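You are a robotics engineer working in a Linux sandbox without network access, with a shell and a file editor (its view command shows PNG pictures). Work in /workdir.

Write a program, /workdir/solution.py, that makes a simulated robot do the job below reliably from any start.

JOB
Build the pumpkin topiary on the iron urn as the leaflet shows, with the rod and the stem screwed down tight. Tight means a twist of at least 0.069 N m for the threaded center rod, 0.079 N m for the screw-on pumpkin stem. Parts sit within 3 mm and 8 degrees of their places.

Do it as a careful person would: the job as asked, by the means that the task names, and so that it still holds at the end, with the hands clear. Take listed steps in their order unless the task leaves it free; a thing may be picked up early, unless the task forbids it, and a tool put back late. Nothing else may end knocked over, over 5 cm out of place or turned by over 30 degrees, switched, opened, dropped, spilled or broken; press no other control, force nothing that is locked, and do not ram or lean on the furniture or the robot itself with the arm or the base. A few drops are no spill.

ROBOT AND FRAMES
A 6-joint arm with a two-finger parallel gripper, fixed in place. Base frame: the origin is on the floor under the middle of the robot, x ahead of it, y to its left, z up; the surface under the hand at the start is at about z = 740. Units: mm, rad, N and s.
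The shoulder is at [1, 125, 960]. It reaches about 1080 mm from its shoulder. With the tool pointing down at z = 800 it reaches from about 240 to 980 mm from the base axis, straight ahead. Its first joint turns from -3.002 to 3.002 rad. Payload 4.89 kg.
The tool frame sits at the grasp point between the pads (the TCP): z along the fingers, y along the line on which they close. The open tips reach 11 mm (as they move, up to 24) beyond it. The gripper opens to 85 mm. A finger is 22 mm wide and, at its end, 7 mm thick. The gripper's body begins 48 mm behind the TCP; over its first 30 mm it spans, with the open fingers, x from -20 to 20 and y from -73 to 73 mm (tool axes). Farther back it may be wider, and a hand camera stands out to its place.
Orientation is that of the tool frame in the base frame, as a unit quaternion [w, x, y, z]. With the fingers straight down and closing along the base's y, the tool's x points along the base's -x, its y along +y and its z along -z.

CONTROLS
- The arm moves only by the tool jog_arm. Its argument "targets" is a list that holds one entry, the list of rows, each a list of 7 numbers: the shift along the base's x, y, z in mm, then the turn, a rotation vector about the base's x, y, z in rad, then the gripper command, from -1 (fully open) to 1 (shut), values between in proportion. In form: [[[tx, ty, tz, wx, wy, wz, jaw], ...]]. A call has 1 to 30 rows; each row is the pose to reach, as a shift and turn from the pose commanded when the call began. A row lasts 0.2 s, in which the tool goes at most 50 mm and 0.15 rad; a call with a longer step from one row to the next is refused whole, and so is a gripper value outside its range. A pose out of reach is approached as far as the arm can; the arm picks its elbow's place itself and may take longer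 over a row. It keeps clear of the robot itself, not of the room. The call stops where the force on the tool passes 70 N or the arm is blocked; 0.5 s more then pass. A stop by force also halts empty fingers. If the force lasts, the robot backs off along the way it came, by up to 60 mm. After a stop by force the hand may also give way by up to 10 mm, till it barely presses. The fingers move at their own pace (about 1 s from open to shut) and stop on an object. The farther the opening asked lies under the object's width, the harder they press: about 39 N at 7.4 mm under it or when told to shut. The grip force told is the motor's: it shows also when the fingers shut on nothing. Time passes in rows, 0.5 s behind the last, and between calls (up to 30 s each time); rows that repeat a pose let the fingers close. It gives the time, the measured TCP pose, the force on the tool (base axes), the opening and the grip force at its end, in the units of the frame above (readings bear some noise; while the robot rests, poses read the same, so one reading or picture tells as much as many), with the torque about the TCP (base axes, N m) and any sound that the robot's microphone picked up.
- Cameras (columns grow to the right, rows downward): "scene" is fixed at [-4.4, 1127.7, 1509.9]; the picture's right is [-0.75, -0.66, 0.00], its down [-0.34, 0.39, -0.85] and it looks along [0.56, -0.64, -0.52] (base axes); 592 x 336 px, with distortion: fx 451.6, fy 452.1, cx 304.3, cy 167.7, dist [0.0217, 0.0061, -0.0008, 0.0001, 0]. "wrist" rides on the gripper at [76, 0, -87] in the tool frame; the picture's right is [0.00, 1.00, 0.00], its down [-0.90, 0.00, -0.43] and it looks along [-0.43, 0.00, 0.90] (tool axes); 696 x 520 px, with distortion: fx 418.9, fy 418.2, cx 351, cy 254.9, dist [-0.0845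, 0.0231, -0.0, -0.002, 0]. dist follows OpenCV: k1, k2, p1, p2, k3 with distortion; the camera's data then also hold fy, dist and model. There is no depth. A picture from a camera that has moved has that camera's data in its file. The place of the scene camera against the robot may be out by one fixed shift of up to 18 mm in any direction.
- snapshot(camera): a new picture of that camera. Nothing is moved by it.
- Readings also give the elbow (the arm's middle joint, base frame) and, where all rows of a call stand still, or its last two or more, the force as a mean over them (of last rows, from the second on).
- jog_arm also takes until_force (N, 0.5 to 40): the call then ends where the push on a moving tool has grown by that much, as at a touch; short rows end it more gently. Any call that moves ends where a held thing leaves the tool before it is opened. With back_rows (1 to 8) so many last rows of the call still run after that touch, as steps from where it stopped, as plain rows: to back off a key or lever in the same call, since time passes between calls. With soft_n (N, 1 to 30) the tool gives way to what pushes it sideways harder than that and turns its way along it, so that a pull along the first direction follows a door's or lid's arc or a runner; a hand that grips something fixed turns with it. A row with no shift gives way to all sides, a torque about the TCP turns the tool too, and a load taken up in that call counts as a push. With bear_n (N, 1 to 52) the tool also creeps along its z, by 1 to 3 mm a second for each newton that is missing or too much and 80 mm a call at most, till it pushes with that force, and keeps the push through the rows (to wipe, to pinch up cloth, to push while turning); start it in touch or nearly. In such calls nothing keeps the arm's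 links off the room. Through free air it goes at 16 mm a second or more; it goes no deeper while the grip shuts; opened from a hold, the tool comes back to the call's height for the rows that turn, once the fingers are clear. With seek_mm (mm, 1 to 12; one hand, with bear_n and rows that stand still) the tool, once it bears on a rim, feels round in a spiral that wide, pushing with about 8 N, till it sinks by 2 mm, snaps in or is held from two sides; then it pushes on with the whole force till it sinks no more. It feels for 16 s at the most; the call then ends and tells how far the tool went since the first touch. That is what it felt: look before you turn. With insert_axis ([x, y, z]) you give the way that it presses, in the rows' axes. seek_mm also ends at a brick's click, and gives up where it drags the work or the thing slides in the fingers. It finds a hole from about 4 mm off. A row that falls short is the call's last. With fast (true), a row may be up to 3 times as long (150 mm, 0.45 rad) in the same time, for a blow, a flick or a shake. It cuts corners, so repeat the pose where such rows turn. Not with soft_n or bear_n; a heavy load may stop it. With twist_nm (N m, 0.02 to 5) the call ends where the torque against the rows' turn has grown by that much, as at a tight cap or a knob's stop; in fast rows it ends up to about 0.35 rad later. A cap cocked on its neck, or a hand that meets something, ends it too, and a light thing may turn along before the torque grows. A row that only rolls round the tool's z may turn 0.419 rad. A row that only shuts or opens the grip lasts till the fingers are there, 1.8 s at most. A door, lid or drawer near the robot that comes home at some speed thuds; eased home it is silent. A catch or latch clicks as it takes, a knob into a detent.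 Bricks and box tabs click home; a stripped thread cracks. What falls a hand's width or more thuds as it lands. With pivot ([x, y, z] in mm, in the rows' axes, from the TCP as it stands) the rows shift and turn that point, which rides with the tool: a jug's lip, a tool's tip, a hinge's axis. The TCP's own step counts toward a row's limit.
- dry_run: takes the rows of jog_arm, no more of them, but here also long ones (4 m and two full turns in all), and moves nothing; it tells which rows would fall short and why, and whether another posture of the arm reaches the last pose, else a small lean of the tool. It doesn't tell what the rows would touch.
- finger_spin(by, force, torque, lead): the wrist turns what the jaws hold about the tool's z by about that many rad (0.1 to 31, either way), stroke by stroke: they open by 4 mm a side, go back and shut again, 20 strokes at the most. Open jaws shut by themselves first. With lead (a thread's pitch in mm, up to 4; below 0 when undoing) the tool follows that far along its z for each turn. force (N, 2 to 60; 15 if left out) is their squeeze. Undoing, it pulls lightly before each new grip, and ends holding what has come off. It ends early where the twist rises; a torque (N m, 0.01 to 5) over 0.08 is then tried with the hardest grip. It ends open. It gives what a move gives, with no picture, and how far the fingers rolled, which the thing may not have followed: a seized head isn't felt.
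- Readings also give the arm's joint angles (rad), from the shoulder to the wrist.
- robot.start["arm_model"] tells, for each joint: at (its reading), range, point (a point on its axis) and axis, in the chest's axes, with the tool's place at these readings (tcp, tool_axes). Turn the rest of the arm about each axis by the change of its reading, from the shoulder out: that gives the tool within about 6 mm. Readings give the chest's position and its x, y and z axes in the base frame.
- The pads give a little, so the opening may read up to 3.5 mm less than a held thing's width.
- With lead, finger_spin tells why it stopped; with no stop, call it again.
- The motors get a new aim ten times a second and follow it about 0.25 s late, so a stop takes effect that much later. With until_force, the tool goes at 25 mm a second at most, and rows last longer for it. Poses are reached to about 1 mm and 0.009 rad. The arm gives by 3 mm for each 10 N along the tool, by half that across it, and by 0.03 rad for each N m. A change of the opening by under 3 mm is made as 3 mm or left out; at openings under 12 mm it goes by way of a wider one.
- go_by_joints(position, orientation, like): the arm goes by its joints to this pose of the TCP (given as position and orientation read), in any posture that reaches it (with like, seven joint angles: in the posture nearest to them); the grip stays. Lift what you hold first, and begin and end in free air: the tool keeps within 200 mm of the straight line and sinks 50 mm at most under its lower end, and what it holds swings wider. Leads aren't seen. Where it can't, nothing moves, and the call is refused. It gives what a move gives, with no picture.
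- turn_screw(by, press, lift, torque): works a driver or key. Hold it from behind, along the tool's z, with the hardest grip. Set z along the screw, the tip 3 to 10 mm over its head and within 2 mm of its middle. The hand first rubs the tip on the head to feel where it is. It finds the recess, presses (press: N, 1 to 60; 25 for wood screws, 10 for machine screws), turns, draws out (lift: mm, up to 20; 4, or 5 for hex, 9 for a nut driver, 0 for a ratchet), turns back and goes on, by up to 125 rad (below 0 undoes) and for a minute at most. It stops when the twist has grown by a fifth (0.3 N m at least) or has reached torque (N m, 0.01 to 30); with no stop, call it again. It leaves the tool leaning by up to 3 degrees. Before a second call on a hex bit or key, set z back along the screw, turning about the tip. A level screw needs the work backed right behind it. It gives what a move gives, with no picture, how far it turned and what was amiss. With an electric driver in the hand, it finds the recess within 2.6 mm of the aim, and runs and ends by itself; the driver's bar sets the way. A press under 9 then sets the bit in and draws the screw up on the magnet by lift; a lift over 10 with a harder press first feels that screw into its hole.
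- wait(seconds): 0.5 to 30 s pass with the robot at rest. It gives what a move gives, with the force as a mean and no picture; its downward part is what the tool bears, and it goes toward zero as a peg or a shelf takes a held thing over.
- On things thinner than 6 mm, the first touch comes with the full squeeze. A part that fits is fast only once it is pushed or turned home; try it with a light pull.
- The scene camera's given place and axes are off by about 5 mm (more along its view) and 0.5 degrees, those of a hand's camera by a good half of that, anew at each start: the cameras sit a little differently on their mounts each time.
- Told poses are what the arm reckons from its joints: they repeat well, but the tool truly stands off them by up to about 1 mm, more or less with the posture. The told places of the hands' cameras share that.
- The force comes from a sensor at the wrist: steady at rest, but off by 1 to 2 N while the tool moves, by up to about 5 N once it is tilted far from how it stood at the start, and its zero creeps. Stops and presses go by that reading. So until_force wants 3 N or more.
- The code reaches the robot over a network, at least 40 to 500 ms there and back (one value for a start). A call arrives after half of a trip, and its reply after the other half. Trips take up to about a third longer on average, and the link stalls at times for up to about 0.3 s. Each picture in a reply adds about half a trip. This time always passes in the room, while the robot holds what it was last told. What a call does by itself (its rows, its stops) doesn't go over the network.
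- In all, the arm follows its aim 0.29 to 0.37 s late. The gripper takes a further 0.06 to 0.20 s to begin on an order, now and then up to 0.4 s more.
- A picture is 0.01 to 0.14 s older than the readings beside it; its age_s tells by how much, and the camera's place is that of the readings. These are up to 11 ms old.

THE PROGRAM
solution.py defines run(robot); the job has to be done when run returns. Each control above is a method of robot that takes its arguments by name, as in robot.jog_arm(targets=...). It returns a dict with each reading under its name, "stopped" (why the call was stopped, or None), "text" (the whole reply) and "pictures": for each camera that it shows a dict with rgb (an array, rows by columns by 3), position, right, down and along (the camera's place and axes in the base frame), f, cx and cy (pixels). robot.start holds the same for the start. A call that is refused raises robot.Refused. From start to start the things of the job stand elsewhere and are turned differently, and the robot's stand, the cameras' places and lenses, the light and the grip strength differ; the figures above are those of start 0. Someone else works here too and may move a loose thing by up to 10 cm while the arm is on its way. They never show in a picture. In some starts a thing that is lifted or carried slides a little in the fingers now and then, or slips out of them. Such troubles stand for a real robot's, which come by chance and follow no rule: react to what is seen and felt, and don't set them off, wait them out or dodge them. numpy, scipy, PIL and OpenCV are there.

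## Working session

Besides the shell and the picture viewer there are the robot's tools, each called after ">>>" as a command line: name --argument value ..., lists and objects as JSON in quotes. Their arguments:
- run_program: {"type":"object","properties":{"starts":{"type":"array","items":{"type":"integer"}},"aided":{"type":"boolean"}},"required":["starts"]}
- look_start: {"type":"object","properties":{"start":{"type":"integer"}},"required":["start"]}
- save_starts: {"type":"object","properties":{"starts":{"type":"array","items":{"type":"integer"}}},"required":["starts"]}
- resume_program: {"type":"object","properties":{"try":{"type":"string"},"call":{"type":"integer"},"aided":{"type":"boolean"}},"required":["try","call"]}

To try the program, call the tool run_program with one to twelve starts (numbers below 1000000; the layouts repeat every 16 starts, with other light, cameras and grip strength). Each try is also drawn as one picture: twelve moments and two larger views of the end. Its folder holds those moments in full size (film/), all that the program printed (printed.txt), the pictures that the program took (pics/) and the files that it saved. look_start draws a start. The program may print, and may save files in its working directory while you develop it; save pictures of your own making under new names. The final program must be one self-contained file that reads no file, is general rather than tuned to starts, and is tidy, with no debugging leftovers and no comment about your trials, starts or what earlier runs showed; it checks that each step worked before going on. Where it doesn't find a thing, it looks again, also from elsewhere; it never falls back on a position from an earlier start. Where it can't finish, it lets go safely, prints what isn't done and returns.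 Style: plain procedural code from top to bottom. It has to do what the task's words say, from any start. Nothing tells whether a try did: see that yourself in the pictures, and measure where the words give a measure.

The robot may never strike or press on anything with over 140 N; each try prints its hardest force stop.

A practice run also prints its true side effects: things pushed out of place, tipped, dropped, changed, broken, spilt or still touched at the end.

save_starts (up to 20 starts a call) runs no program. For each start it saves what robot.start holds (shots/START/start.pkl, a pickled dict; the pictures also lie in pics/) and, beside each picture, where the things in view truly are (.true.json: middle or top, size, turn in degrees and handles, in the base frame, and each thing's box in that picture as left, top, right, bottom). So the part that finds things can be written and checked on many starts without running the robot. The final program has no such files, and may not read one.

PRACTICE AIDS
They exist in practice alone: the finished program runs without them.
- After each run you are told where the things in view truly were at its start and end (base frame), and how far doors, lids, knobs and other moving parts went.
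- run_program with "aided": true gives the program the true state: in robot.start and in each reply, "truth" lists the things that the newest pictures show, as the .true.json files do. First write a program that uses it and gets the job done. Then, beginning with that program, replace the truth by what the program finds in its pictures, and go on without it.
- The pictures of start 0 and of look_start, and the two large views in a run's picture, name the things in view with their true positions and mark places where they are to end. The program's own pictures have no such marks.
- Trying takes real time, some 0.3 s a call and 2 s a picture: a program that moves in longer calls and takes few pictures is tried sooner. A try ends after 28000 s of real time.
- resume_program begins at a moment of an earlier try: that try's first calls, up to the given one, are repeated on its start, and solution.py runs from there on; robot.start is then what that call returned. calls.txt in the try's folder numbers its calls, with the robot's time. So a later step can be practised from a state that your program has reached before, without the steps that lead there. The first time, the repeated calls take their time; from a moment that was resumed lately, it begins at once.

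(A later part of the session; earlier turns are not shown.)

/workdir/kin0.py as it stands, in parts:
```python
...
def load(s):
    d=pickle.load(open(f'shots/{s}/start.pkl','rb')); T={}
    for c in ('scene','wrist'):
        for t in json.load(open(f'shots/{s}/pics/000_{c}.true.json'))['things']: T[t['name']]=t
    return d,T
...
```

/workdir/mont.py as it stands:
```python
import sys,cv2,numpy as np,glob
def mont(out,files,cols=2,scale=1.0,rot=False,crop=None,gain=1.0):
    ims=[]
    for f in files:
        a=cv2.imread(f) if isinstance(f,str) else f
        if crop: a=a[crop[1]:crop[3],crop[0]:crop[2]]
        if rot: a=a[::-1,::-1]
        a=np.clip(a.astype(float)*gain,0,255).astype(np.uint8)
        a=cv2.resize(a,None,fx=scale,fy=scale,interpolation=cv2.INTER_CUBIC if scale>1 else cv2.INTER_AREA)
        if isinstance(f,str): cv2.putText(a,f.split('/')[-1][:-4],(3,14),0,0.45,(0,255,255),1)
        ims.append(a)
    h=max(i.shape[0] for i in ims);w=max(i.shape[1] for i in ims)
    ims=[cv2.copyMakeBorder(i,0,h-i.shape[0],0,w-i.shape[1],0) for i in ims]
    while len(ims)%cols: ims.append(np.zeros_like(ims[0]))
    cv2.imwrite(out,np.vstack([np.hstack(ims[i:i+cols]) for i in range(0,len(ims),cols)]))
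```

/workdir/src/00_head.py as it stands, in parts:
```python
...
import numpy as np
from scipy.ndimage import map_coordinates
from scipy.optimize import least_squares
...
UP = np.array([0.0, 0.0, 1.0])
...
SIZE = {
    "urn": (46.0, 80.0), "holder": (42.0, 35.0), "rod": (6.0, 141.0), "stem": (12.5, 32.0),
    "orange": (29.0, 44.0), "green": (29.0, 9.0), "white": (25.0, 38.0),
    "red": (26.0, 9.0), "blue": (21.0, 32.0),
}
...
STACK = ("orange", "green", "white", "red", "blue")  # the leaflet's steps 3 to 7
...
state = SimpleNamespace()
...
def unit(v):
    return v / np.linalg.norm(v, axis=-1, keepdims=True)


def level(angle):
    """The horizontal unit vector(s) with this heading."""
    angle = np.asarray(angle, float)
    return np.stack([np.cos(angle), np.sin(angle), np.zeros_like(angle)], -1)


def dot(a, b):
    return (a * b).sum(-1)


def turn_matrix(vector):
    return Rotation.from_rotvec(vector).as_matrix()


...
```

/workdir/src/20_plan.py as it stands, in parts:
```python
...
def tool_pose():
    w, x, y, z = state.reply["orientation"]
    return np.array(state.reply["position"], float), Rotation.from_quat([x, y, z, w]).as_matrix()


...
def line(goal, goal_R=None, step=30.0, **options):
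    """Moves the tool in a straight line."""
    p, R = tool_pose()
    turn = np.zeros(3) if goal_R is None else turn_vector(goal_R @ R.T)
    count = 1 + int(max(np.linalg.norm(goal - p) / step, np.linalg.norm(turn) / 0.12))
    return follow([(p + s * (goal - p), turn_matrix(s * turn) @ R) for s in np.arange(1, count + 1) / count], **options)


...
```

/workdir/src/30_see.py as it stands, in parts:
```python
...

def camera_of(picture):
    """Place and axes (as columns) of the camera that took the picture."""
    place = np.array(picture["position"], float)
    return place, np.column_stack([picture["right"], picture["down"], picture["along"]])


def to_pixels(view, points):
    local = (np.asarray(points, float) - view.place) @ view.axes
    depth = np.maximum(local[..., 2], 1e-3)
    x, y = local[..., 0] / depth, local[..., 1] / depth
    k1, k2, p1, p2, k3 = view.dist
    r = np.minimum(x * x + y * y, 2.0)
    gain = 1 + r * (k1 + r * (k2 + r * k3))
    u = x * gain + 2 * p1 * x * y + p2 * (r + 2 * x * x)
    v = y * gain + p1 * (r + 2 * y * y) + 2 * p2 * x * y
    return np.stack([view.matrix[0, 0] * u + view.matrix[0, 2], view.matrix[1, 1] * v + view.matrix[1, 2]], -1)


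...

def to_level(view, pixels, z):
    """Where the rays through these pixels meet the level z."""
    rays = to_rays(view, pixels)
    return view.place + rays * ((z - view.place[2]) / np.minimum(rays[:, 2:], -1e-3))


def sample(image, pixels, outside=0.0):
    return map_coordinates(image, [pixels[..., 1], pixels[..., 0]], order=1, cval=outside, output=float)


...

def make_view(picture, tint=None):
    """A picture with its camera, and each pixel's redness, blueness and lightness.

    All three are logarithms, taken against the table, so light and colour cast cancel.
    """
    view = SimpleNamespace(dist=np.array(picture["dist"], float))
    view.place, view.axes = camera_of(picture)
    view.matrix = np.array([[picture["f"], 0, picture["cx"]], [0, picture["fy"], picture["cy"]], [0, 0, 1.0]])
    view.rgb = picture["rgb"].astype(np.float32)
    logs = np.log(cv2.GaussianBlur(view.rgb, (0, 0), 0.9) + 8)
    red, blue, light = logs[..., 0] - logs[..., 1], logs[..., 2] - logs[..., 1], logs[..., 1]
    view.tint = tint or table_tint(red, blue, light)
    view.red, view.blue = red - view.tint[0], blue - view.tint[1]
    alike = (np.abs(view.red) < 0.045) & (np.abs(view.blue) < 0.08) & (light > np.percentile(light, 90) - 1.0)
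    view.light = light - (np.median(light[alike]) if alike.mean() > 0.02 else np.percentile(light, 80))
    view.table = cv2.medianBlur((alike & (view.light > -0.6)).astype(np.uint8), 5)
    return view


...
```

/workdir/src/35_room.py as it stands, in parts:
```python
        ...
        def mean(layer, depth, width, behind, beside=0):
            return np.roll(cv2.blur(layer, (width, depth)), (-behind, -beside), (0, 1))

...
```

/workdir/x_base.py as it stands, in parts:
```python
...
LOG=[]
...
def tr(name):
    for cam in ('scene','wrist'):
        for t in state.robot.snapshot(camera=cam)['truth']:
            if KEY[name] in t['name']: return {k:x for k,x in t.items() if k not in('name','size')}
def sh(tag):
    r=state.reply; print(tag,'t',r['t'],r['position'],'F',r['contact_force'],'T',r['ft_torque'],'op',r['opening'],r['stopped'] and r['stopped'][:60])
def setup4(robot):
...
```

View /workdir/v/a.png

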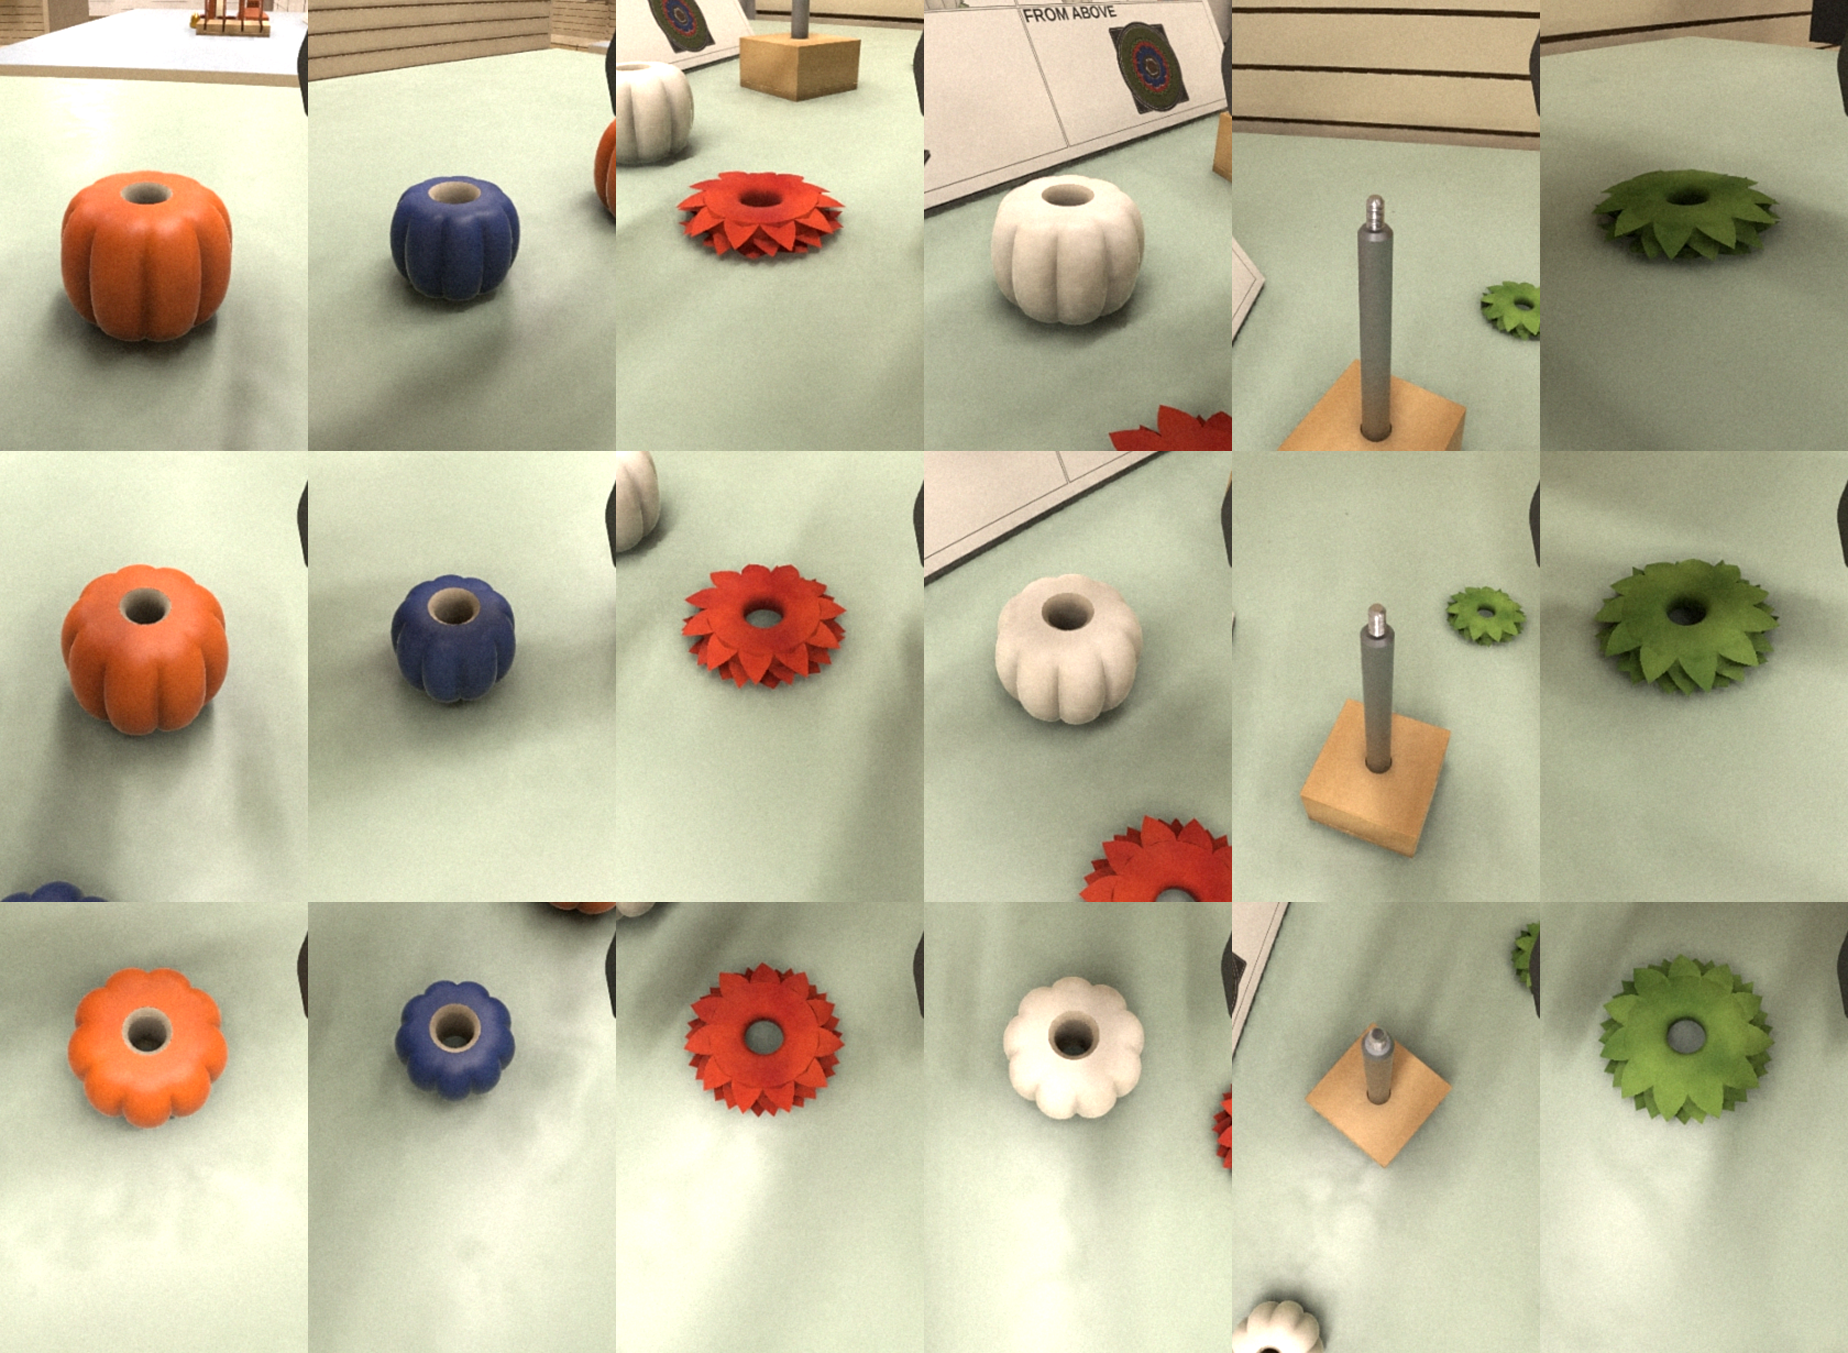

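```bash
cd /workdir && cat > x_tol.py <<'EOF'
def run(robot):
  try:
    setup4(robot) if 0 else None
    state.robot=robot; state.jaw=1.0; state.reply=robot.wait(seconds=0.5); p0,R=tool_pose(); sh('start')
    for off in ([5,0],[-5,0],[0,4],[0,-4],[3,0],[-3,0],[0,2.2],[0,-2.2],[1.5,0],[-1.5,0],[0,0]):
        p=p0+[*off,0]; line(p,R); line(p,R)
        line(p-14*UP,R,step=1.0,until_force=4); r=state.reply; print(off,'d',(tool_pose()[0]-p0).round(1),'F',r['contact_force'],tr('rod'),tr('urn')['centre'])
        st=line(tool_pose()[0]+6*UP,R,step=1.0,until_force=4)
        if st: sh('held'); break
        line(p,R)
  finally:
    pickle.dump(LOG,open('log.pkl','wb'))
EOF
cat src/00_head.py src/10_arm.py src/20_plan.py src/30_see.py src/35_room.py x_base.py x_tol.py > solution.py
```

```text
(no output)
```

>>> resume_program --try "013_start4" --call 36 --aided true

```text
start 4: the program ran to its end; ended at 138 s after 49 calls; force stops 0; side effects: topiary rod is still touched; picture: runs/016_start4/film.png
truly, at the start (base frame, mm): cast iron urn middle [524.0, 262.0, 780.0], turned -111.0 degrees; large orange stacking pumpkin middle [633.0, 563.0, 762.0], turned 40.0 degrees; green leaf collar middle [674.0, -2.0, 744.0], turned 133.0 degrees; medium white stacking pumpkin middle [757.0, 286.0, 759.0], turned -68.0 degrees; red leaf collar middle [675.0, 316.0, 744.0], turned 108.0 degrees; small blue stacking pumpkin middle [611.0, 464.0, 756.0], turned -52.0 degrees; threaded center rod middle [752.0, 132.0, 815.0], turned -110.0 degrees; screw-on pumpkin stem middle [605.0, 111.0, 750.0], turned 89.0 degrees
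truly, at the end (base frame, mm): cast iron urn middle [524.0, 262.0, 780.0], turned -112.0 degrees; large orange stacking pumpkin middle [633.0, 563.0, 762.0], turned 40.0 degrees; green leaf collar middle [674.0, -2.0, 744.0], turned 133.0 degrees; medium white stacking pumpkin middle [757.0, 286.0, 759.0], turned -68.0 degrees; red leaf collar middle [675.0, 316.0, 744.0], turned 108.0 degrees; small blue stacking pumpkin middle [611.0, 464.0, 756.0], turned -52.0 degrees; threaded center rod middle [525.0, 263.0, 889.0], turned -57.0 degrees; screw-on pumpkin stem middle [605.0, 111.0, 750.0], turned 89.0 degrees; rod holder middle [752.0, 132.0, 757.0], turned -110.0 degrees; topiary leaflet middle [942.0, 216.0, 873.0], turned -86.0 degrees
start t 69.6 [524.6, 262.1, 943.3] F [-0.4, 0.3, -0.9] T [-0.04, -0.05, 0.0] op 11.8 None
[5, 0] d [ 5.   0.  -7.9] F [-0.4, 0.0, 0.0] {'centre': [530.0, 261.0, 890.0], 'yaw': -56.0, 'tilt': 0, 'foot_top_z': [820.0, 961.0]} [524.0, 262.0, 780.0]
[-5, 0] d [-5.  -0.7 -8. ] F [-0.5, 0.6, 0.5] {'centre': [520.0, 261.0, 890.0], 'yaw': -56.0, 'tilt': 0, 'foot_top_z': [820.0, 961.0]} [524.0, 262.0, 780.0]
[0, 4] d [ 0.7  4.5 -8.3] F [-0.3, 0.6, 0.4] {'centre': [525.0, 266.0, 890.0], 'yaw': -56.0, 'tilt': 0, 'foot_top_z': [820.0, 961.0]} [524.0, 262.0, 780.0]
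[0, -4] d [-0.5 -4.3 -8. ] F [-0.4, 0.5, 0.0] {'centre': [524.0, 257.0, 890.0], 'yaw': -56.0, 'tilt': 0, 'foot_top_z': [820.0, 961.0]} [524.0, 262.0, 780.0]
[3, 0] d [ 3.3  0.6 -8. ] F [-0.6, 0.4, 0.1] {'centre': [528.0, 262.0, 890.0], 'yaw': -56.0, 'tilt': 0, 'foot_top_z': [820.0, 961.0]} [524.0, 262.0, 780.0]
[-3, 0] d [-2.7 -0.1 -8. ] F [-0.3, 0.1, 0.2] {'centre': [522.0, 261.0, 890.0], 'yaw': -56.0, 'tilt': 0, 'foot_top_z': [820.0, 961.0]} [524.0, 262.0, 780.0]
[0, 2.2] d [-0.2  1.1 -9.6] F [-2.0, -2.6, -0.5] {'centre': [525.0, 263.0, 889.0], 'yaw': -57.0, 'tilt': 0, 'foot_top_z': [818.0, 959.0]} [524.0, 262.0, 780.0]
held t 137.7 [524.4, 263.4, 933.7] F [-0.3, 0.2, -1.2] T [-0.03, -0.03, 0.01] op 11.8 stopped in row 4: the force on the tool changed by as much a
```

```bash
cd /workdir && python3 - <<'EOF'
s=open('src/30_see.py').read()
a=s.index('def camera_of'); b=s.index('def to_level')
s=s[:a]+'''def to_pixels(view, points):
    local = (np.asarray(points, float) - view.place) @ view.axes
    return view.focus * local[..., :2] / np.maximum(local[..., 2:], 1e-3) + view.middle


def to_rays(view, pixels):
    flat = (np.reshape(pixels, (-1, 2)) - view.middle) / view.focus
    return unit(np.column_stack([flat, np.ones(len(flat))]) @ view.axes.T)


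'''+s[b:]
a=s.index('def make_view'); b=s.index('    logs = np.log')
s=s[:a]+'''def make_view(picture, tint=None):
    """A picture without distortion, its camera, and each pixel's redness, blueness and lightness.

    All three are logarithms, taken against the table, so light and colour cast cancel.
    """
    view = SimpleNamespace(focus=picture["f"], middle=np.array([picture["cx"], picture["cy"]]))
    view.place = np.array(picture["position"], float)
    view.axes = np.column_stack([picture["right"], picture["down"], picture["along"]])
    lens, ideal = (np.array([[view.focus, 0, picture["cx"]], [0, fy, picture["cy"]], [0, 0, 1.0]])
                   for fy in (picture["fy"], view.focus))
    maps = cv2.initUndistortRectifyMap(lens, np.array(picture["dist"], float), None, ideal,
                                       picture["rgb"].shape[1::-1], cv2.CV_32FC1)
    view.rgb = cv2.remap(picture["rgb"].astype(np.float32), *maps, cv2.INTER_LINEAR, borderMode=cv2.BORDER_REPLICATE)
'''+s[b:]
s=s.replace('cv2.GaussianBlur(view.rgb, (0, 0), 0.9)','cv2.GaussianBlur(view.rgb, (0, 0), 0.8)').replace('view.matrix[0, 0]','view.focus')
open('src/30_see.py','w').write(s)
h=open('src/00_head.py').read().replace('from scipy.ndimage import map_coordinates','from scipy.ndimage import gaussian_filter1d, map_coordinates')
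open('src/00_head.py','w').write(h)
EOF
cat > src/32_fit.py <<'EOF'
# ---------------------------------------------------------------- fitting outlines

def barrel(radius, height):
    return [[(height * s, radius * r) for low, r in ((0.02, 0.55), (0.1, 0.77), (0.25, 0.93), (0.45, 0.985))
             for s in (low, 1 - low)]]


# Each thing's shape as convex pieces, each given by its rings (height, radius).
SHAPE = {
    "urn": [[(71.0, 40.8)]],
    "rod": [[(0, 6), (129, 6), (131, 4)], [(131, 3), (140, 3), (141, 2.2)]],
    "stem": [[(0, 12.5), (4, 10.5)], [(4, 10.5), (10, 8.7)], [(10, 8.7), (31, 7.5), (32, 6.5)]],
    "orange": barrel(29, 44), "white": barrel(25, 38), "blue": barrel(21, 32),
    "green": [[(0.5, 27.5), (6, 27.5), (9, 18)]], "red": [[(0.5, 24.5), (6, 24.5), (9, 16)]],
}
MOUTH = {"orange": [[(44, 8.7)]], "white": [[(38, 8.7)]], "blue": [[(32, 8.7)]]}
CIRCLE = level(np.arange(48) * np.pi / 24)


def ramp(values, low, high):
    return np.clip((values - low) / (high - low), 0, 1)


def likeness(view, name):
    """How well each pixel has the thing's colour, from 0 to 1."""
    red, blue, light = view.red, view.blue, view.light
    if name in ("orange", "red"):
        return ramp(red, 0.15, 0.6)
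    if name in ("green", "urn"):
        return ramp(blue, -0.08, -0.45) * ramp(red, 0.35, 0.2)
    if name == "blue":
        return ramp(blue, 0.0, 0.3)
    if name == "white":
        return ramp(red, 0.01, 0.09) * ramp(light, -1.0, -0.4) * ramp(blue, -0.2, -0.08)
    return ramp(red, 0.05, 0.25) * ramp(light, 0.0, -0.6)


def outline(view, rings, pose):
    """The corners of a piece's outline in the picture, and the outward normals of its sides."""
    across = unit(np.cross(pose.axis, [0.6, -0.48, 0.64]))
    circle = CIRCLE @ [across, np.cross(pose.axis, across), pose.axis]
    pixels = to_pixels(view, np.vstack([pose.foot + s * pose.axis + r * circle for s, r in rings]))
    corners = pixels[cv2.convexHull(pixels.astype(np.float32), returnPoints=False)[:, 0]]
    sides = np.roll(corners, -1, 0) - corners
    return corners, unit(sides[:, ::-1] * [1, -1])


def outside(view, pieces, pose, pixels):
    """How far, in pixels, these pixels lie outside the shape's outline."""
    return np.min([(pixels @ normals.T - dot(corners, normals)).max(1)
                   for corners, normals in (outline(view, rings, pose) for rings in pieces)], 0)


def find_edges(view, signal, pieces, pose, reach):
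    """Pixels within reach of the outline where the signal falls off outward, and how many were tried.

    A signal of several channels may change either way.
    """
    points, normals = [], []
    for rings in pieces:
        corners, side_normals = outline(view, rings, pose)
        closed = np.vstack([corners, corners[:1]])
        along = np.concatenate([[0], np.cumsum(np.linalg.norm(np.diff(closed, axis=0), axis=1))])
        marks = np.linspace(0, along[-1], int(np.clip(along[-1] / 2, 40, 300)), endpoint=False)
        points.append(np.column_stack([np.interp(marks, along, values) for values in closed.T]))
        normals.append(side_normals[np.searchsorted(along, marks, "right") - 1])
    points, normals = np.vstack(points), np.vstack(normals)
    open_side = outside(view, pieces, pose, points + normals) > 0.5
    offsets = np.arange(-reach - 2, reach + 2.1, 0.5)
    paths = points[open_side, None] + offsets[:, None] * normals[open_side, None]
    falls = [-2 * gaussian_filter1d(sample(channel, paths, np.nan), 1.5, axis=1, order=1) for channel in signal]
    fall = np.nan_to_num(falls[0] if len(falls) == 1 else np.linalg.norm(falls, axis=0))
    best = np.argmax(fall * np.exp(-0.5 * (offsets / reach) ** 2), 1)
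    peak = fall[np.arange(len(best)), best]
    weights = np.maximum(fall - 0.6 * peak[:, None], 0) * (np.abs(np.arange(len(offsets)) - best[:, None]) < 5)
    found = peak > 0.05
    return (weights[found, :, None] * paths[found]).sum(1) / weights[found].sum(1)[:, None], len(paths)


def fit(view, name, guess, shifts, turns, reach=10.0):
    """The pose near guess whose outline fits the picture, with the share of the outline that does.

    The rows of shifts and turns are the ways in which it may differ, each as long as is likely.
    """
    ways = np.array([[*shift, 0, 0, 0] for shift in shifts] + [[0, 0, 0, *turn] for turn in turns])
    half = SIZE[name][1] / 2
    mm = np.linalg.norm(guess.foot + half * guess.axis - view.place) / view.focus
    rough = max(1.0 if name in STACK else 0.3, 0.7 * mm) / mm
    if name == "rod":
        features = [(SHAPE[name], [view.light, 2 * view.red, 2 * view.blue])]
    else:
        alike = likeness(view, name)
        features = [(SHAPE[name], [alike])] + ([(MOUTH[name], [-alike])] if name in MOUTH else [])

    def posed(amounts):
        change = amounts @ ways
        axis = turn_matrix(change[3:]) @ guess.axis
        return SimpleNamespace(foot=guess.foot + change[:3] + half * (guess.axis - axis), axis=axis)

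    def misses(amounts):
        pose = posed(amounts)
        return np.concatenate([outside(view, pieces, pose, pixels) / rough
                               for (pieces, _), (pixels, _) in zip(features, edges)] + [amounts])

    amounts = np.zeros(len(ways))
    for band in (reach, reach / 2, min(reach / 2, 3.0)):
        edges = [find_edges(view, signal, pieces, posed(amounts), max(band / mm, 3.0)) for pieces, signal in features]
        result = least_squares(misses, amounts, loss="cauchy", f_scale=max(1.0, band / mm / rough / 3),
                               diff_step=None, max_nfev=12)
        amounts = result.x
    pose = posed(amounts)
    pose.match = np.sum(np.abs(result.fun[:-len(ways)]) < 2) / max(sum(tried for _, tried in edges), 1)
    pose.edges = [pixels for pixels, _ in edges]
    return pose
EOF
cat > dev.py <<'EOF'
import sys,pickle,glob,time
exec(''.join(open(f).read() for f in sorted(glob.glob('src/*.py')) if f<'src/40'))
from mont import mont
np.set_printoptions(precision=2,suppress=True,linewidth=200)
NS=SimpleNamespace
KEY={'urn':'cast','holder':'holder','rod':'threaded','orange':'orange','green':'green','white':'white','red':'red leaf','blue':'blue','stem':'stem'}
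def truth(T,n):
    for t in T or []:
        if KEY[n] in t['name']: return t
def draw(view,name,pose,scale=2,size=130,gain=1.4):
    im=cv2.resize(np.clip(view.rgb[...,::-1]*gain,0,255).astype(np.uint8),None,fx=scale,fy=scale,interpolation=cv2.INTER_CUBIC)
    for rings in SHAPE[name]+MOUTH.get(name,[]):
        c=outline(view,rings,pose)[0]; cv2.polylines(im,[(((c+.5)*scale-.5)*16).round().astype(np.int32)],True,(255,255,0),1,cv2.LINE_AA,4)
    for e in getattr(pose,'edges',[]):
        for u in e: cv2.circle(im,tuple(((u+.5)*scale-.5).round().astype(int)),1,(255,0,255),-1)
    u=(to_pixels(view,pose.foot+pose.axis*(71 if name=='urn' else SIZE[name][1]/2))*scale).astype(int); s=int(size*scale)
    im=cv2.copyMakeBorder(im,s,s,s,s,0); u=np.clip(u,0,np.array(im.shape[1::-1])-2*s); return im[u[1]:u[1]+2*s,u[0]:u[0]+2*s]
EOF
cat > t_fit.py <<'EOF'
from dev import *
L=pickle.load(open('runs/013_start4/log.pkl','rb')); tint=make_view(L[0][1]).tint
XY=[[20,0,0],[0,20,0]]
def pose_of(r):
    state.reply=r; return tool_pose()
cal=[]
for tag,pic,r,T in L:
    if tag[0]=='cal':
        v=make_view(pic,tint); t=time.time(); f=fit(v,'urn',NS(foot=np.array([527.,259,740]),axis=UP),XY,[]); print(f.foot,f.match,time.time()-t)
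        cal.append((v,pose_of(r)[0],v.axes.copy(),f.edges[0]))
def mounted(v,p,A,x): v.place=p+A@x[:3]; v.axes=A@turn_matrix(x[3:6]/100); return v
off0=cal[0][2].T@(cal[0][0].place-cal[0][1]); print(off0)
def res(x): return np.concatenate([outside(mounted(v,p,A,x),SHAPE['urn'],NS(foot=x[6:9],axis=UP),e) for v,p,A,e in cal])
t=time.time(); f=least_squares(res,[*off0,0,0,0,524,262,740],loss='cauchy',f_scale=0.5); X=f.x; print(X,X[:3]-off0,np.median(np.abs(f.fun)),time.time()-t)
pickle.dump(X,open('cal4.pkl','wb'))
def view_of(l):
    v=make_view(l[1],tint); return mounted(v,pose_of(l[2])[0],v.axes,X)
ims=[]
for l in L+pickle.load(open('runs/015_start4/log.pkl','rb')):
    tag=l[0]
    if tag[0] in('hover','around','gripped','look'):
        n=tag[1]; v=view_of(l); t=truth(l[3],n); c=np.array([*t['centre'][:2],745 if n=='rod' else 740.])
        f=fit(v,n,NS(foot=c+[3,-2,0],axis=UP),XY,[]); g=fit(v,n,f,20*np.eye(3),0.2*np.eye(3)[:2],5)
        print(tag,f.foot-c,round(f.match,2),' free',g.foot-f.foot,np.degrees(g.axis[:2]),round(g.match,2))
        if tag[0]=='look': ims.append(draw(v,n,f,1.5,100 if n!='rod' else 100))
mont('v/a.png',ims,6)
EOF
python3 t_fit.py
```

```text
[525.74 260.41 740.  ] 0.952054794520548 0.017707109451293945
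[523.6  264.69 740.  ] 0.9072164948453608 0.017228364944458008
[520.68 260.89 740.  ] 0.9278350515463918 0.017423629760742188
[524.34 265.55 740.  ] 1.0 0.015244722366333008
[526.57 261.4  740.  ] 0.8958333333333334 0.015136241912841797
[520.1  260.96 740.  ] 1.0 0.013403892517089844
[  -0.55  -30.89 -110.22]
[  -1.18  -31.57 -112.92    0.91   -0.63   -0.21  524.1   262.97  739.54] [-0.63 -0.68 -2.7 ] 0.28615971496719794 0.07659339904785156
('hover', 'rod') [ 0.74 -0.44  0.  ] 0.83  free [-5.25  9.2  -4.39] [ 1.59 -2.88] 0.93
('around', 'rod') [-0.93  2.32  0.  ] 0.71  free [ 3.05 -4.61 -5.89] [-2.02  3.08] 0.81
('gripped', 'rod') [ 2.28 -3.57  0.  ] 0.24  free [  1.57  -1.45 -14.14] [-4.47  7.07] 0.64
('hover', 'orange') [0.35 0.24 0.  ] 0.93  free [0.14 0.3  0.32] [-0.31 -0.5 ] 0.93
('around', 'orange') [-0.    0.15  0.  ] 0.96  free [0.24 0.12 0.22] [-0.48 -0.19] 0.95
('gripped', 'orange') [-0.07 -0.02  0.  ] 0.88  free [-0.04  0.09  1.38] [-0.31  0.03] 0.89
('hover', 'green') [-0.06  0.29  0.  ] 0.96  free [-0.06 -0.07  4.81] [3.27 2.75] 1.0
('around', 'green') [-0.2   0.28  0.  ] 0.95  free [ 0.02 -0.02  3.15] [6.38 3.97] 0.99
('gripped', 'green') [0.3  0.08 0.  ] 0.94  free [0.06 0.04 3.64] [-3.47 -4.62] 0.99
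('hover', 'white') [-0.82  1.32  0.  ] 0.73  free [ 3.47 -0.27  4.4 ] [-9.3   0.33] 0.8
('around', 'white') [-0.74  1.28  0.  ] 0.74  free [ 3.07 -1.17  2.48] [-8.61  3.77] 0.79
('gripped', 'white') [-0.33  0.78  0.  ] 0.77  free [ 2.83 -0.88  0.73] [-8.45  2.64] 0.8
('hover', 'red') [-0.59  0.47  0.  ] 0.92  free [-0.02 -0.07  8.09] [0.45 1.56] 1.0
('around', 'red') [-0.34  0.55  0.  ] 0.92  free [-0.   -0.08  4.74] [0.97 1.63] 1.0
('gripped', 'red') [-0.33  0.63  0.  ] 0.87  free [ 0.2  -0.13  5.65] [-0.96  5.22] 0.96
('hover', 'blue') [-0.6  1.1  0. ] 0.99  free [-0.24  0.43 -0.47] [ 0.53 -1.01] 1.0
('around', 'blue') [-0.46  1.16  0.  ] 0.98  free [-0.06  0.45 -0.16] [ 0.14 -1.05] 0.99
('gripped', 'blue') [-0.63  1.06  0.  ] 0.91  free [0.55 0.9  1.17] [-1.03 -2.09] 0.95
('look', 'orange', -40) [-0.24  0.39  0.  ] 0.92  free [ 0.51 -2.36  2.89] [ 0.15 -1.95] 1.0
('look', 'orange', -15) [-0.11  0.71  0.  ] 1.0  free [ 0.17 -1.    2.58] [-0.37 -1.73] 1.0
('look', 'orange', 15) [-0.43  0.63  0.  ] 0.98  free [-0.26  0.1   0.58] [ 0.75 -0.28] 0.99
('look', 'blue', -40) [-1.17  1.49  0.  ] 1.0  free [ 2.36 -1.78  2.39] [ 1.42 -1.49] 1.0
('look', 'blue', -15) [-0.33  0.97  0.  ] 1.0  free [ 0.98 -0.14  2.23] [ 1.68 -1.17] 1.0
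('look', 'blue', 15) [-0.24  0.7   0.  ] 0.99  free [-0.24  0.86 -0.6 ] [ 0.43 -1.68] 0.99
('look', 'red', -40) [ 0.72 -1.03  0.  ] 0.95  free [-1.62  2.88  1.77] [-0.96 -2.2 ] 0.95
('look', 'red', -15) [0.03 0.33 0.  ] 0.93  free [-1.15  3.33  3.9 ] [-0.69 -4.28] 0.92
('look', 'red', 15) [-0.65  1.07  0.  ] 0.93  free [-0.73  1.36  5.69] [ 2.07 -4.37] 0.99
('look', 'white', -40) [0.48 0.71 0.  ] 0.71  free [-3.63  2.72  4.15] [-2.04  1.59] 0.84
('look', 'white', -15) [-0.47  0.86  0.  ] 0.87  free [-2.62  2.96  5.07] [-1.25 -1.37] 0.85
('look', 'white', 15) [-0.54  0.2   0.  ] 0.82  free [1.41 3.19 4.69] [-4.02 -4.19] 0.84
('look', 'rod', -40) [0.33 0.97 0.  ] 0.75  free [ 0.68 -2.59 -4.33] [ 0.27 -2.04] 0.74
('look', 'rod', -15) [0.15 1.75 0.  ] 0.81  free [ 0.11 -0.05 -7.82] [-0.01 -3.29] 0.77
('look', 'rod', 15) [-0.14  1.63  0.  ] 0.76  free [ 1.58 -5.11 -5.82] [-0.37  1.47] 0.83
('look', 'green', -40) [-1.78 -1.29  0.  ] 0.91  free [0.73 0.2  0.1 ] [-2.12 -0.87] 0.94
('look', 'green', -15) [-0.09 -0.01  0.  ] 0.92  free [2.26 0.82 2.51] [-4.18 -1.27] 0.95
('look', 'green', 15) [-0.26  0.5   0.  ] 0.97  free [-0.3   0.93  3.5 ] [-1.96 -2.61] 1.0
```

View /workdir/v/a.png

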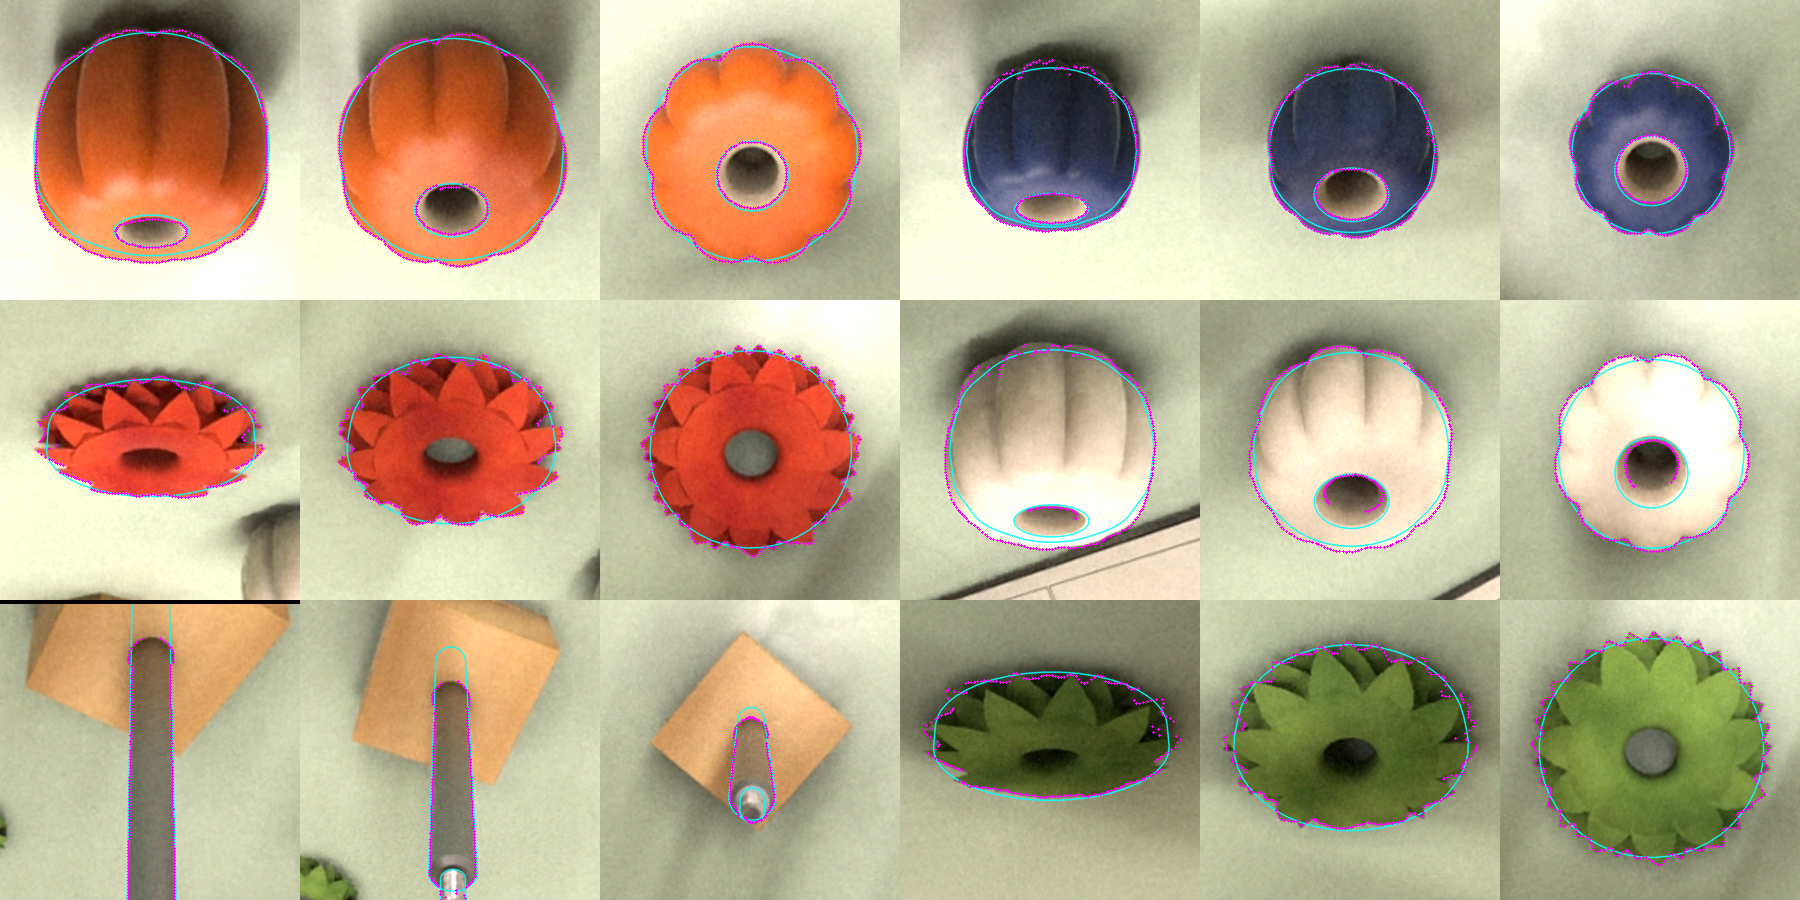

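```bash
cd /workdir && cat > t_shape.py <<'EOF'
from dev import *
L=pickle.load(open('runs/013_start4/log.pkl','rb')); tint=make_view(L[0][1]).tint; X=pickle.load(open('cal4.pkl','rb'))
L5=pickle.load(open('runs/015_start4/log.pkl','rb')); L4=pickle.load(open('runs/014_start4/log.pkl','rb'))
XY=[[20,0,0],[0,20,0]]
def view_of(l):
    v=make_view(l[1],tint); state.reply=l[2]; v.place=tool_pose()[0]+v.axes@X[:3]; v.axes=v.axes@turn_matrix(X[3:6]/100); return v
if __name__=='__main__':
  for l in L+L5:
    if len(l[0])>1 and l[0][1]=='white' and l[0][0] in('hover','gripped','look'):
        v=view_of(l); c=np.array([756.4,286.6,778])
        print(l[0])
        for ch in (v.red,v.blue,v.light): print('   ',np.array([sample(ch,to_pixels(v,c+r*CIRCLE)).mean() for r in np.arange(5,13,.5)]))
  for n in STACK:
    ls=[l for l in L+L5 if len(l[0])>1 and l[0][1]==n and l[0][0] in('hover','around','look')]; V=[view_of(l) for l in ls]
    c=np.array([*truth(ls[0][3],n)['centre'][:2],740.]); F=[fit(v,n,NS(foot=c,axis=UP),XY,[]) for v in V]; R,H=SIZE[n]
    if n in MOUTH:
        mk=lambda x:[[(H*s,R*r) for low,r in zip((0.0,0.07,0.2,0.4),x[3:7]) for s in(low,1-low)]]; x0=[.5,.77,.93,.985]
    else:
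        mk=lambda x:[[(x[3],x[4]),(x[5],x[4]),(9,x[6])]]; x0=[.5,R-1,6,R-8]
    def res(x):
        P=NS(foot=np.array([x[0],x[1],740]),axis=UP); return np.concatenate([outside(v,mk(x),P,f.edges[0])*np.linalg.norm(v.place-c)/v.focus for v,f in zip(V,F)]+[0.1*(x[3:7]-x0)])
    r=least_squares(res,[*c,*x0],loss='soft_l1',f_scale=1); print(n,r.x[:2],np.round(r.x[3:],3).tolist(),r.fun.std())
    if n in('orange','blue'):
        P=NS(foot=np.array([*r.x[:2],740]),axis=UP)
        m=least_squares(lambda x:np.concatenate([outside(v,[[x]],P,f.edges[1]) for v,f in zip(V,F)]),[H,8.7],loss='cauchy'); print('  mouth',m.x)
  # rod
  ls=[l for l in L5 if l[0][1]=='rod']+[l for l in L if l[0] in(('hover','rod'),('around','rod'))]
  ims=[]
  for l in ls:
    v=view_of(l); P=NS(foot=np.array([752.3,132.8,745]),axis=UP); im=draw(v,'rod',P,6,1000)
    u=(to_pixels(v,P.foot+132*UP)*6).astype(int); im=cv2.resize(np.clip(v.rgb[...,::-1]*1.4,0,255).astype(np.uint8),None,fx=6,fy=6,interpolation=cv2.INTER_CUBIC)
    for rings in SHAPE['rod']:
        c=outline(v,rings,P)[0]; cv2.polylines(im,[(((c+.5)*6-.5)*16).round().astype(np.int32)],True,(255,255,0),1,cv2.LINE_AA,4)
    ims.append(im[u[1]-250:u[1]+250,u[0]-180:u[0]+180])
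  mont('v/a.png',ims,5)
EOF
sed -i 's/im=draw(v,.rod.,P,6,1000)//' t_shape.py; python3 t_shape.py
```

```text
('hover', 'white')
    [0.1  0.14 0.16 0.16 0.15 0.15 0.13 0.12 0.1  0.1  0.1  0.1  0.1  0.1  0.1  0.1 ]
    [ 0.   -0.05 -0.07 -0.06 -0.05 -0.03 -0.01  0.01  0.04  0.05  0.05  0.05  0.05  0.05  0.05  0.05]
    [-1.17 -1.09 -0.84 -0.58 -0.41 -0.31 -0.2  -0.07  0.06  0.13  0.15  0.15  0.15  0.15  0.14  0.14]
('gripped', 'white')
    [0.14 0.17 0.17 0.16 0.15 0.15 0.14 0.12 0.11 0.1  0.1  0.1  0.1  0.1  0.1  0.1 ]
    [-0.07 -0.1  -0.08 -0.06 -0.05 -0.04 -0.01  0.01  0.04  0.05  0.05  0.05  0.05  0.05  0.05  0.05]
    [-1.39 -1.2  -0.87 -0.61 -0.47 -0.41 -0.33 -0.21 -0.04  0.04  0.04  0.04  0.05  0.05  0.05  0.05]
('look', 'white', -40)
    [0.15 0.15 0.15 0.15 0.15 0.14 0.13 0.11 0.11 0.1  0.1  0.1  0.1  0.1  0.1  0.1 ]
    [-0.04 -0.04 -0.04 -0.04 -0.03 -0.02 -0.    0.02  0.03  0.03  0.04  0.04  0.04  0.04  0.04  0.04]
    [-0.35 -0.34 -0.31 -0.27 -0.19 -0.08  0.05  0.18  0.26  0.3   0.32  0.32  0.32  0.32  0.32  0.32]
('look', 'white', -15)
    [0.16 0.16 0.16 0.16 0.16 0.16 0.15 0.14 0.12 0.12 0.12 0.12 0.12 0.12 0.12 0.12]
    [-0.04 -0.05 -0.05 -0.05 -0.05 -0.05 -0.04 -0.01  0.02  0.02  0.02  0.02  0.02  0.02  0.02  0.02]
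    [-0.7  -0.68 -0.65 -0.63 -0.59 -0.53 -0.39 -0.18  0.    0.07  0.09  0.09  0.09  0.09  0.09  0.09]
('look', 'white', 15)
    [0.14 0.14 0.14 0.14 0.15 0.15 0.14 0.13 0.12 0.11 0.11 0.11 0.11 0.12 0.12 0.12]
    [-0.06 -0.06 -0.06 -0.07 -0.06 -0.05 -0.03 -0.    0.02  0.03  0.03  0.03  0.03  0.03  0.03  0.03]
    [-1.01 -0.93 -0.84 -0.73 -0.55 -0.38 -0.25 -0.1   0.04  0.08  0.08  0.07  0.07  0.07  0.07  0.07]
orange [632.86 563.53] [0.5, 0.786, 0.917, 0.973] 1.0262307953551424
  mouth [44.2   8.28]
green [673.91  -1.84] [4.508, 28.419, 3.33, 20.869] 0.9158923050834294
white [756.45 287.14] [0.5, 0.801, 0.938, 0.994] 1.0609310976024118
red [674.53 316.76] [3.107, 25.551, 5.012, 20.323] 0.9056554810377472
blue [610.43 465.21] [0.5, 0.789, 0.908, 0.98] 0.8204335888433688
  mouth [31.56  8.42]
```

View /workdir/v/a.png

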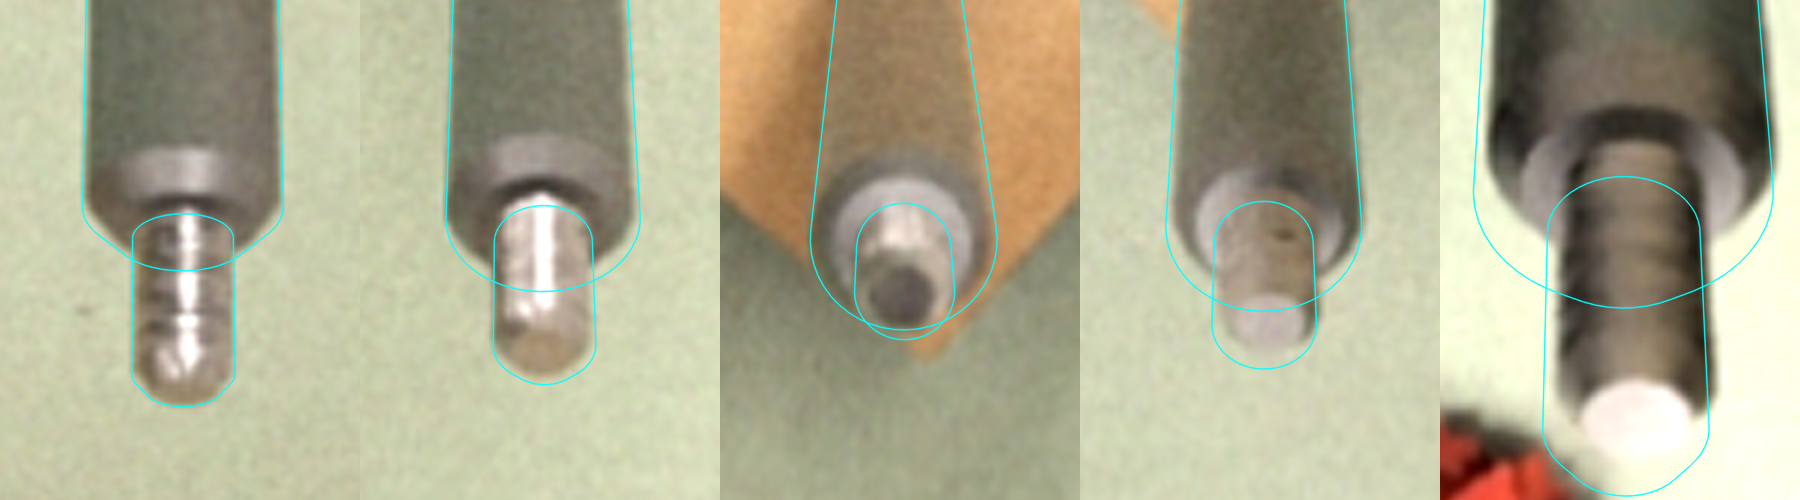

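```bash
cd /workdir && cat > t_shape2.py <<'EOF'
from t_shape import *
ls=[l for l in L5 if l[0][1]=='rod']+[l for l in L if l[0] in(('hover','rod'),('around','rod'))]; V=[view_of(l) for l in ls]
x=np.array([752.3,132.3,127.5,130.5,4.3,2.9,139.5,2.1,6.0]); x0=x.copy()
mk=lambda x:[[(30,x[8]),(x[2],x[8]),(x[3],x[4])],[(x[3],x[5]),(x[6],x[5]),(141,x[7])]]
for it in range(4):
    P=NS(foot=np.array([x[0],x[1],745]),axis=UP)
    E=[find_edges(v,[v.light,2*v.red,2*v.blue],mk(x),P,5)[0] for v in V]
    r=least_squares(lambda x:np.concatenate([outside(v,mk(x),NS(foot=np.array([x[0],x[1],745]),axis=UP),e) for v,e in zip(V,E)]+[0.5*(x-x0)[2:]]),x,loss='cauchy',f_scale=0.7); x=r.x
print(x,np.median(np.abs(r.fun)))
SHAPE['rod']=mk(x); ims=[]
for v in V:
    f=fit(v,'rod',NS(foot=P.foot+[2,-2,0],axis=UP),XY,[]); print(f.foot,f.match); ims.append(draw(v,'rod',f,1.2,150))
# stem
V=[view_of(l) for l in L4[1:]]
def pose(x):
    a=level(x[3])*np.cos(x[4])-UP*np.sin(x[4]); return NS(foot=x[:3]-16*a,axis=a)
x=np.array([618,116,750.2,1.4,0.14,12.5,10.5,9,8.2,7.6,32]); x0=x.copy()
mk=lambda x:[[(0,x[5]),(4,x[6])],[(4,x[6]),(9,x[7])],[(9,x[7]),(16,x[8])],[(16,x[8]),(x[10],x[9])]]
for it in range(6):
    E=[find_edges(v,[likeness(v,'stem')],mk(x),pose(x),20 if it<2 else 5)[0] for v in V]
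    r=least_squares(lambda x:np.concatenate([outside(v,mk(x),pose(x),e) for v,e in zip(V,E)]+[0.5*(x-x0)[5:]]),x,loss='cauchy',f_scale=3 if it<2 else 0.7); x=r.x
print(x,np.degrees(x[3:5]),np.median(np.abs(r.fun)))
SHAPE['stem']=mk(x)
for v in V:
    f=fit(v,'stem',pose(x),XY,[0.5*UP]); print(f.foot,f.axis,f.match); g=fit(v,'stem',pose(x),10*np.eye(3),0.3*np.eye(3)); print('   ',g.foot,g.axis,g.match); ims.append(draw(v,'stem',f,2.4,75))
mont('v/a.png',ims,5)
EOF
python3 t_shape2.py
```

```text
[752.3  132.29 127.34 130.48   3.68   2.77 138.86   1.31   5.76] 0.3672269269301296
[752.46 132.21 745.  ] 0.9306122448979591
[752.16 132.76 745.  ] 0.9117647058823529
[752.02 133.27 745.  ] 0.8470588235294118
[752.32 132.27 745.  ] 0.9312977099236641
[752.51 131.86 745.  ] 0.9053497942386831
[617.97 117.48 749.92   1.31   0.13  12.02  10.49   8.73   7.78   7.19  30.26] [75.05  7.46] 0.49222869928433965
[613.86 102.27 752.  ] [ 0.26  0.96 -0.13] 1.0
    [613.86 102.12 752.15] [ 0.26  0.96 -0.14] 1.0
[614.15 102.68 752.  ] [ 0.3   0.94 -0.13] 0.9054054054054054
    [614.59 102.83 751.74] [ 0.32  0.94 -0.14] 0.9133333333333333
[614.21 102.12 752.  ] [ 0.26  0.96 -0.13] 0.8580246913580247
    [614.44 102.   751.84] [ 0.25  0.96 -0.12] 0.86875
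[613.61 101.49 752.  ] [ 0.26  0.96 -0.13] 1.0
    [613.62 101.59 751.87] [ 0.26  0.96 -0.13] 1.0
[613.84 102.17 752.  ] [ 0.25  0.96 -0.13] 0.99375
    [613.88 102.41 752.01] [ 0.26  0.95 -0.15] 1.0
```

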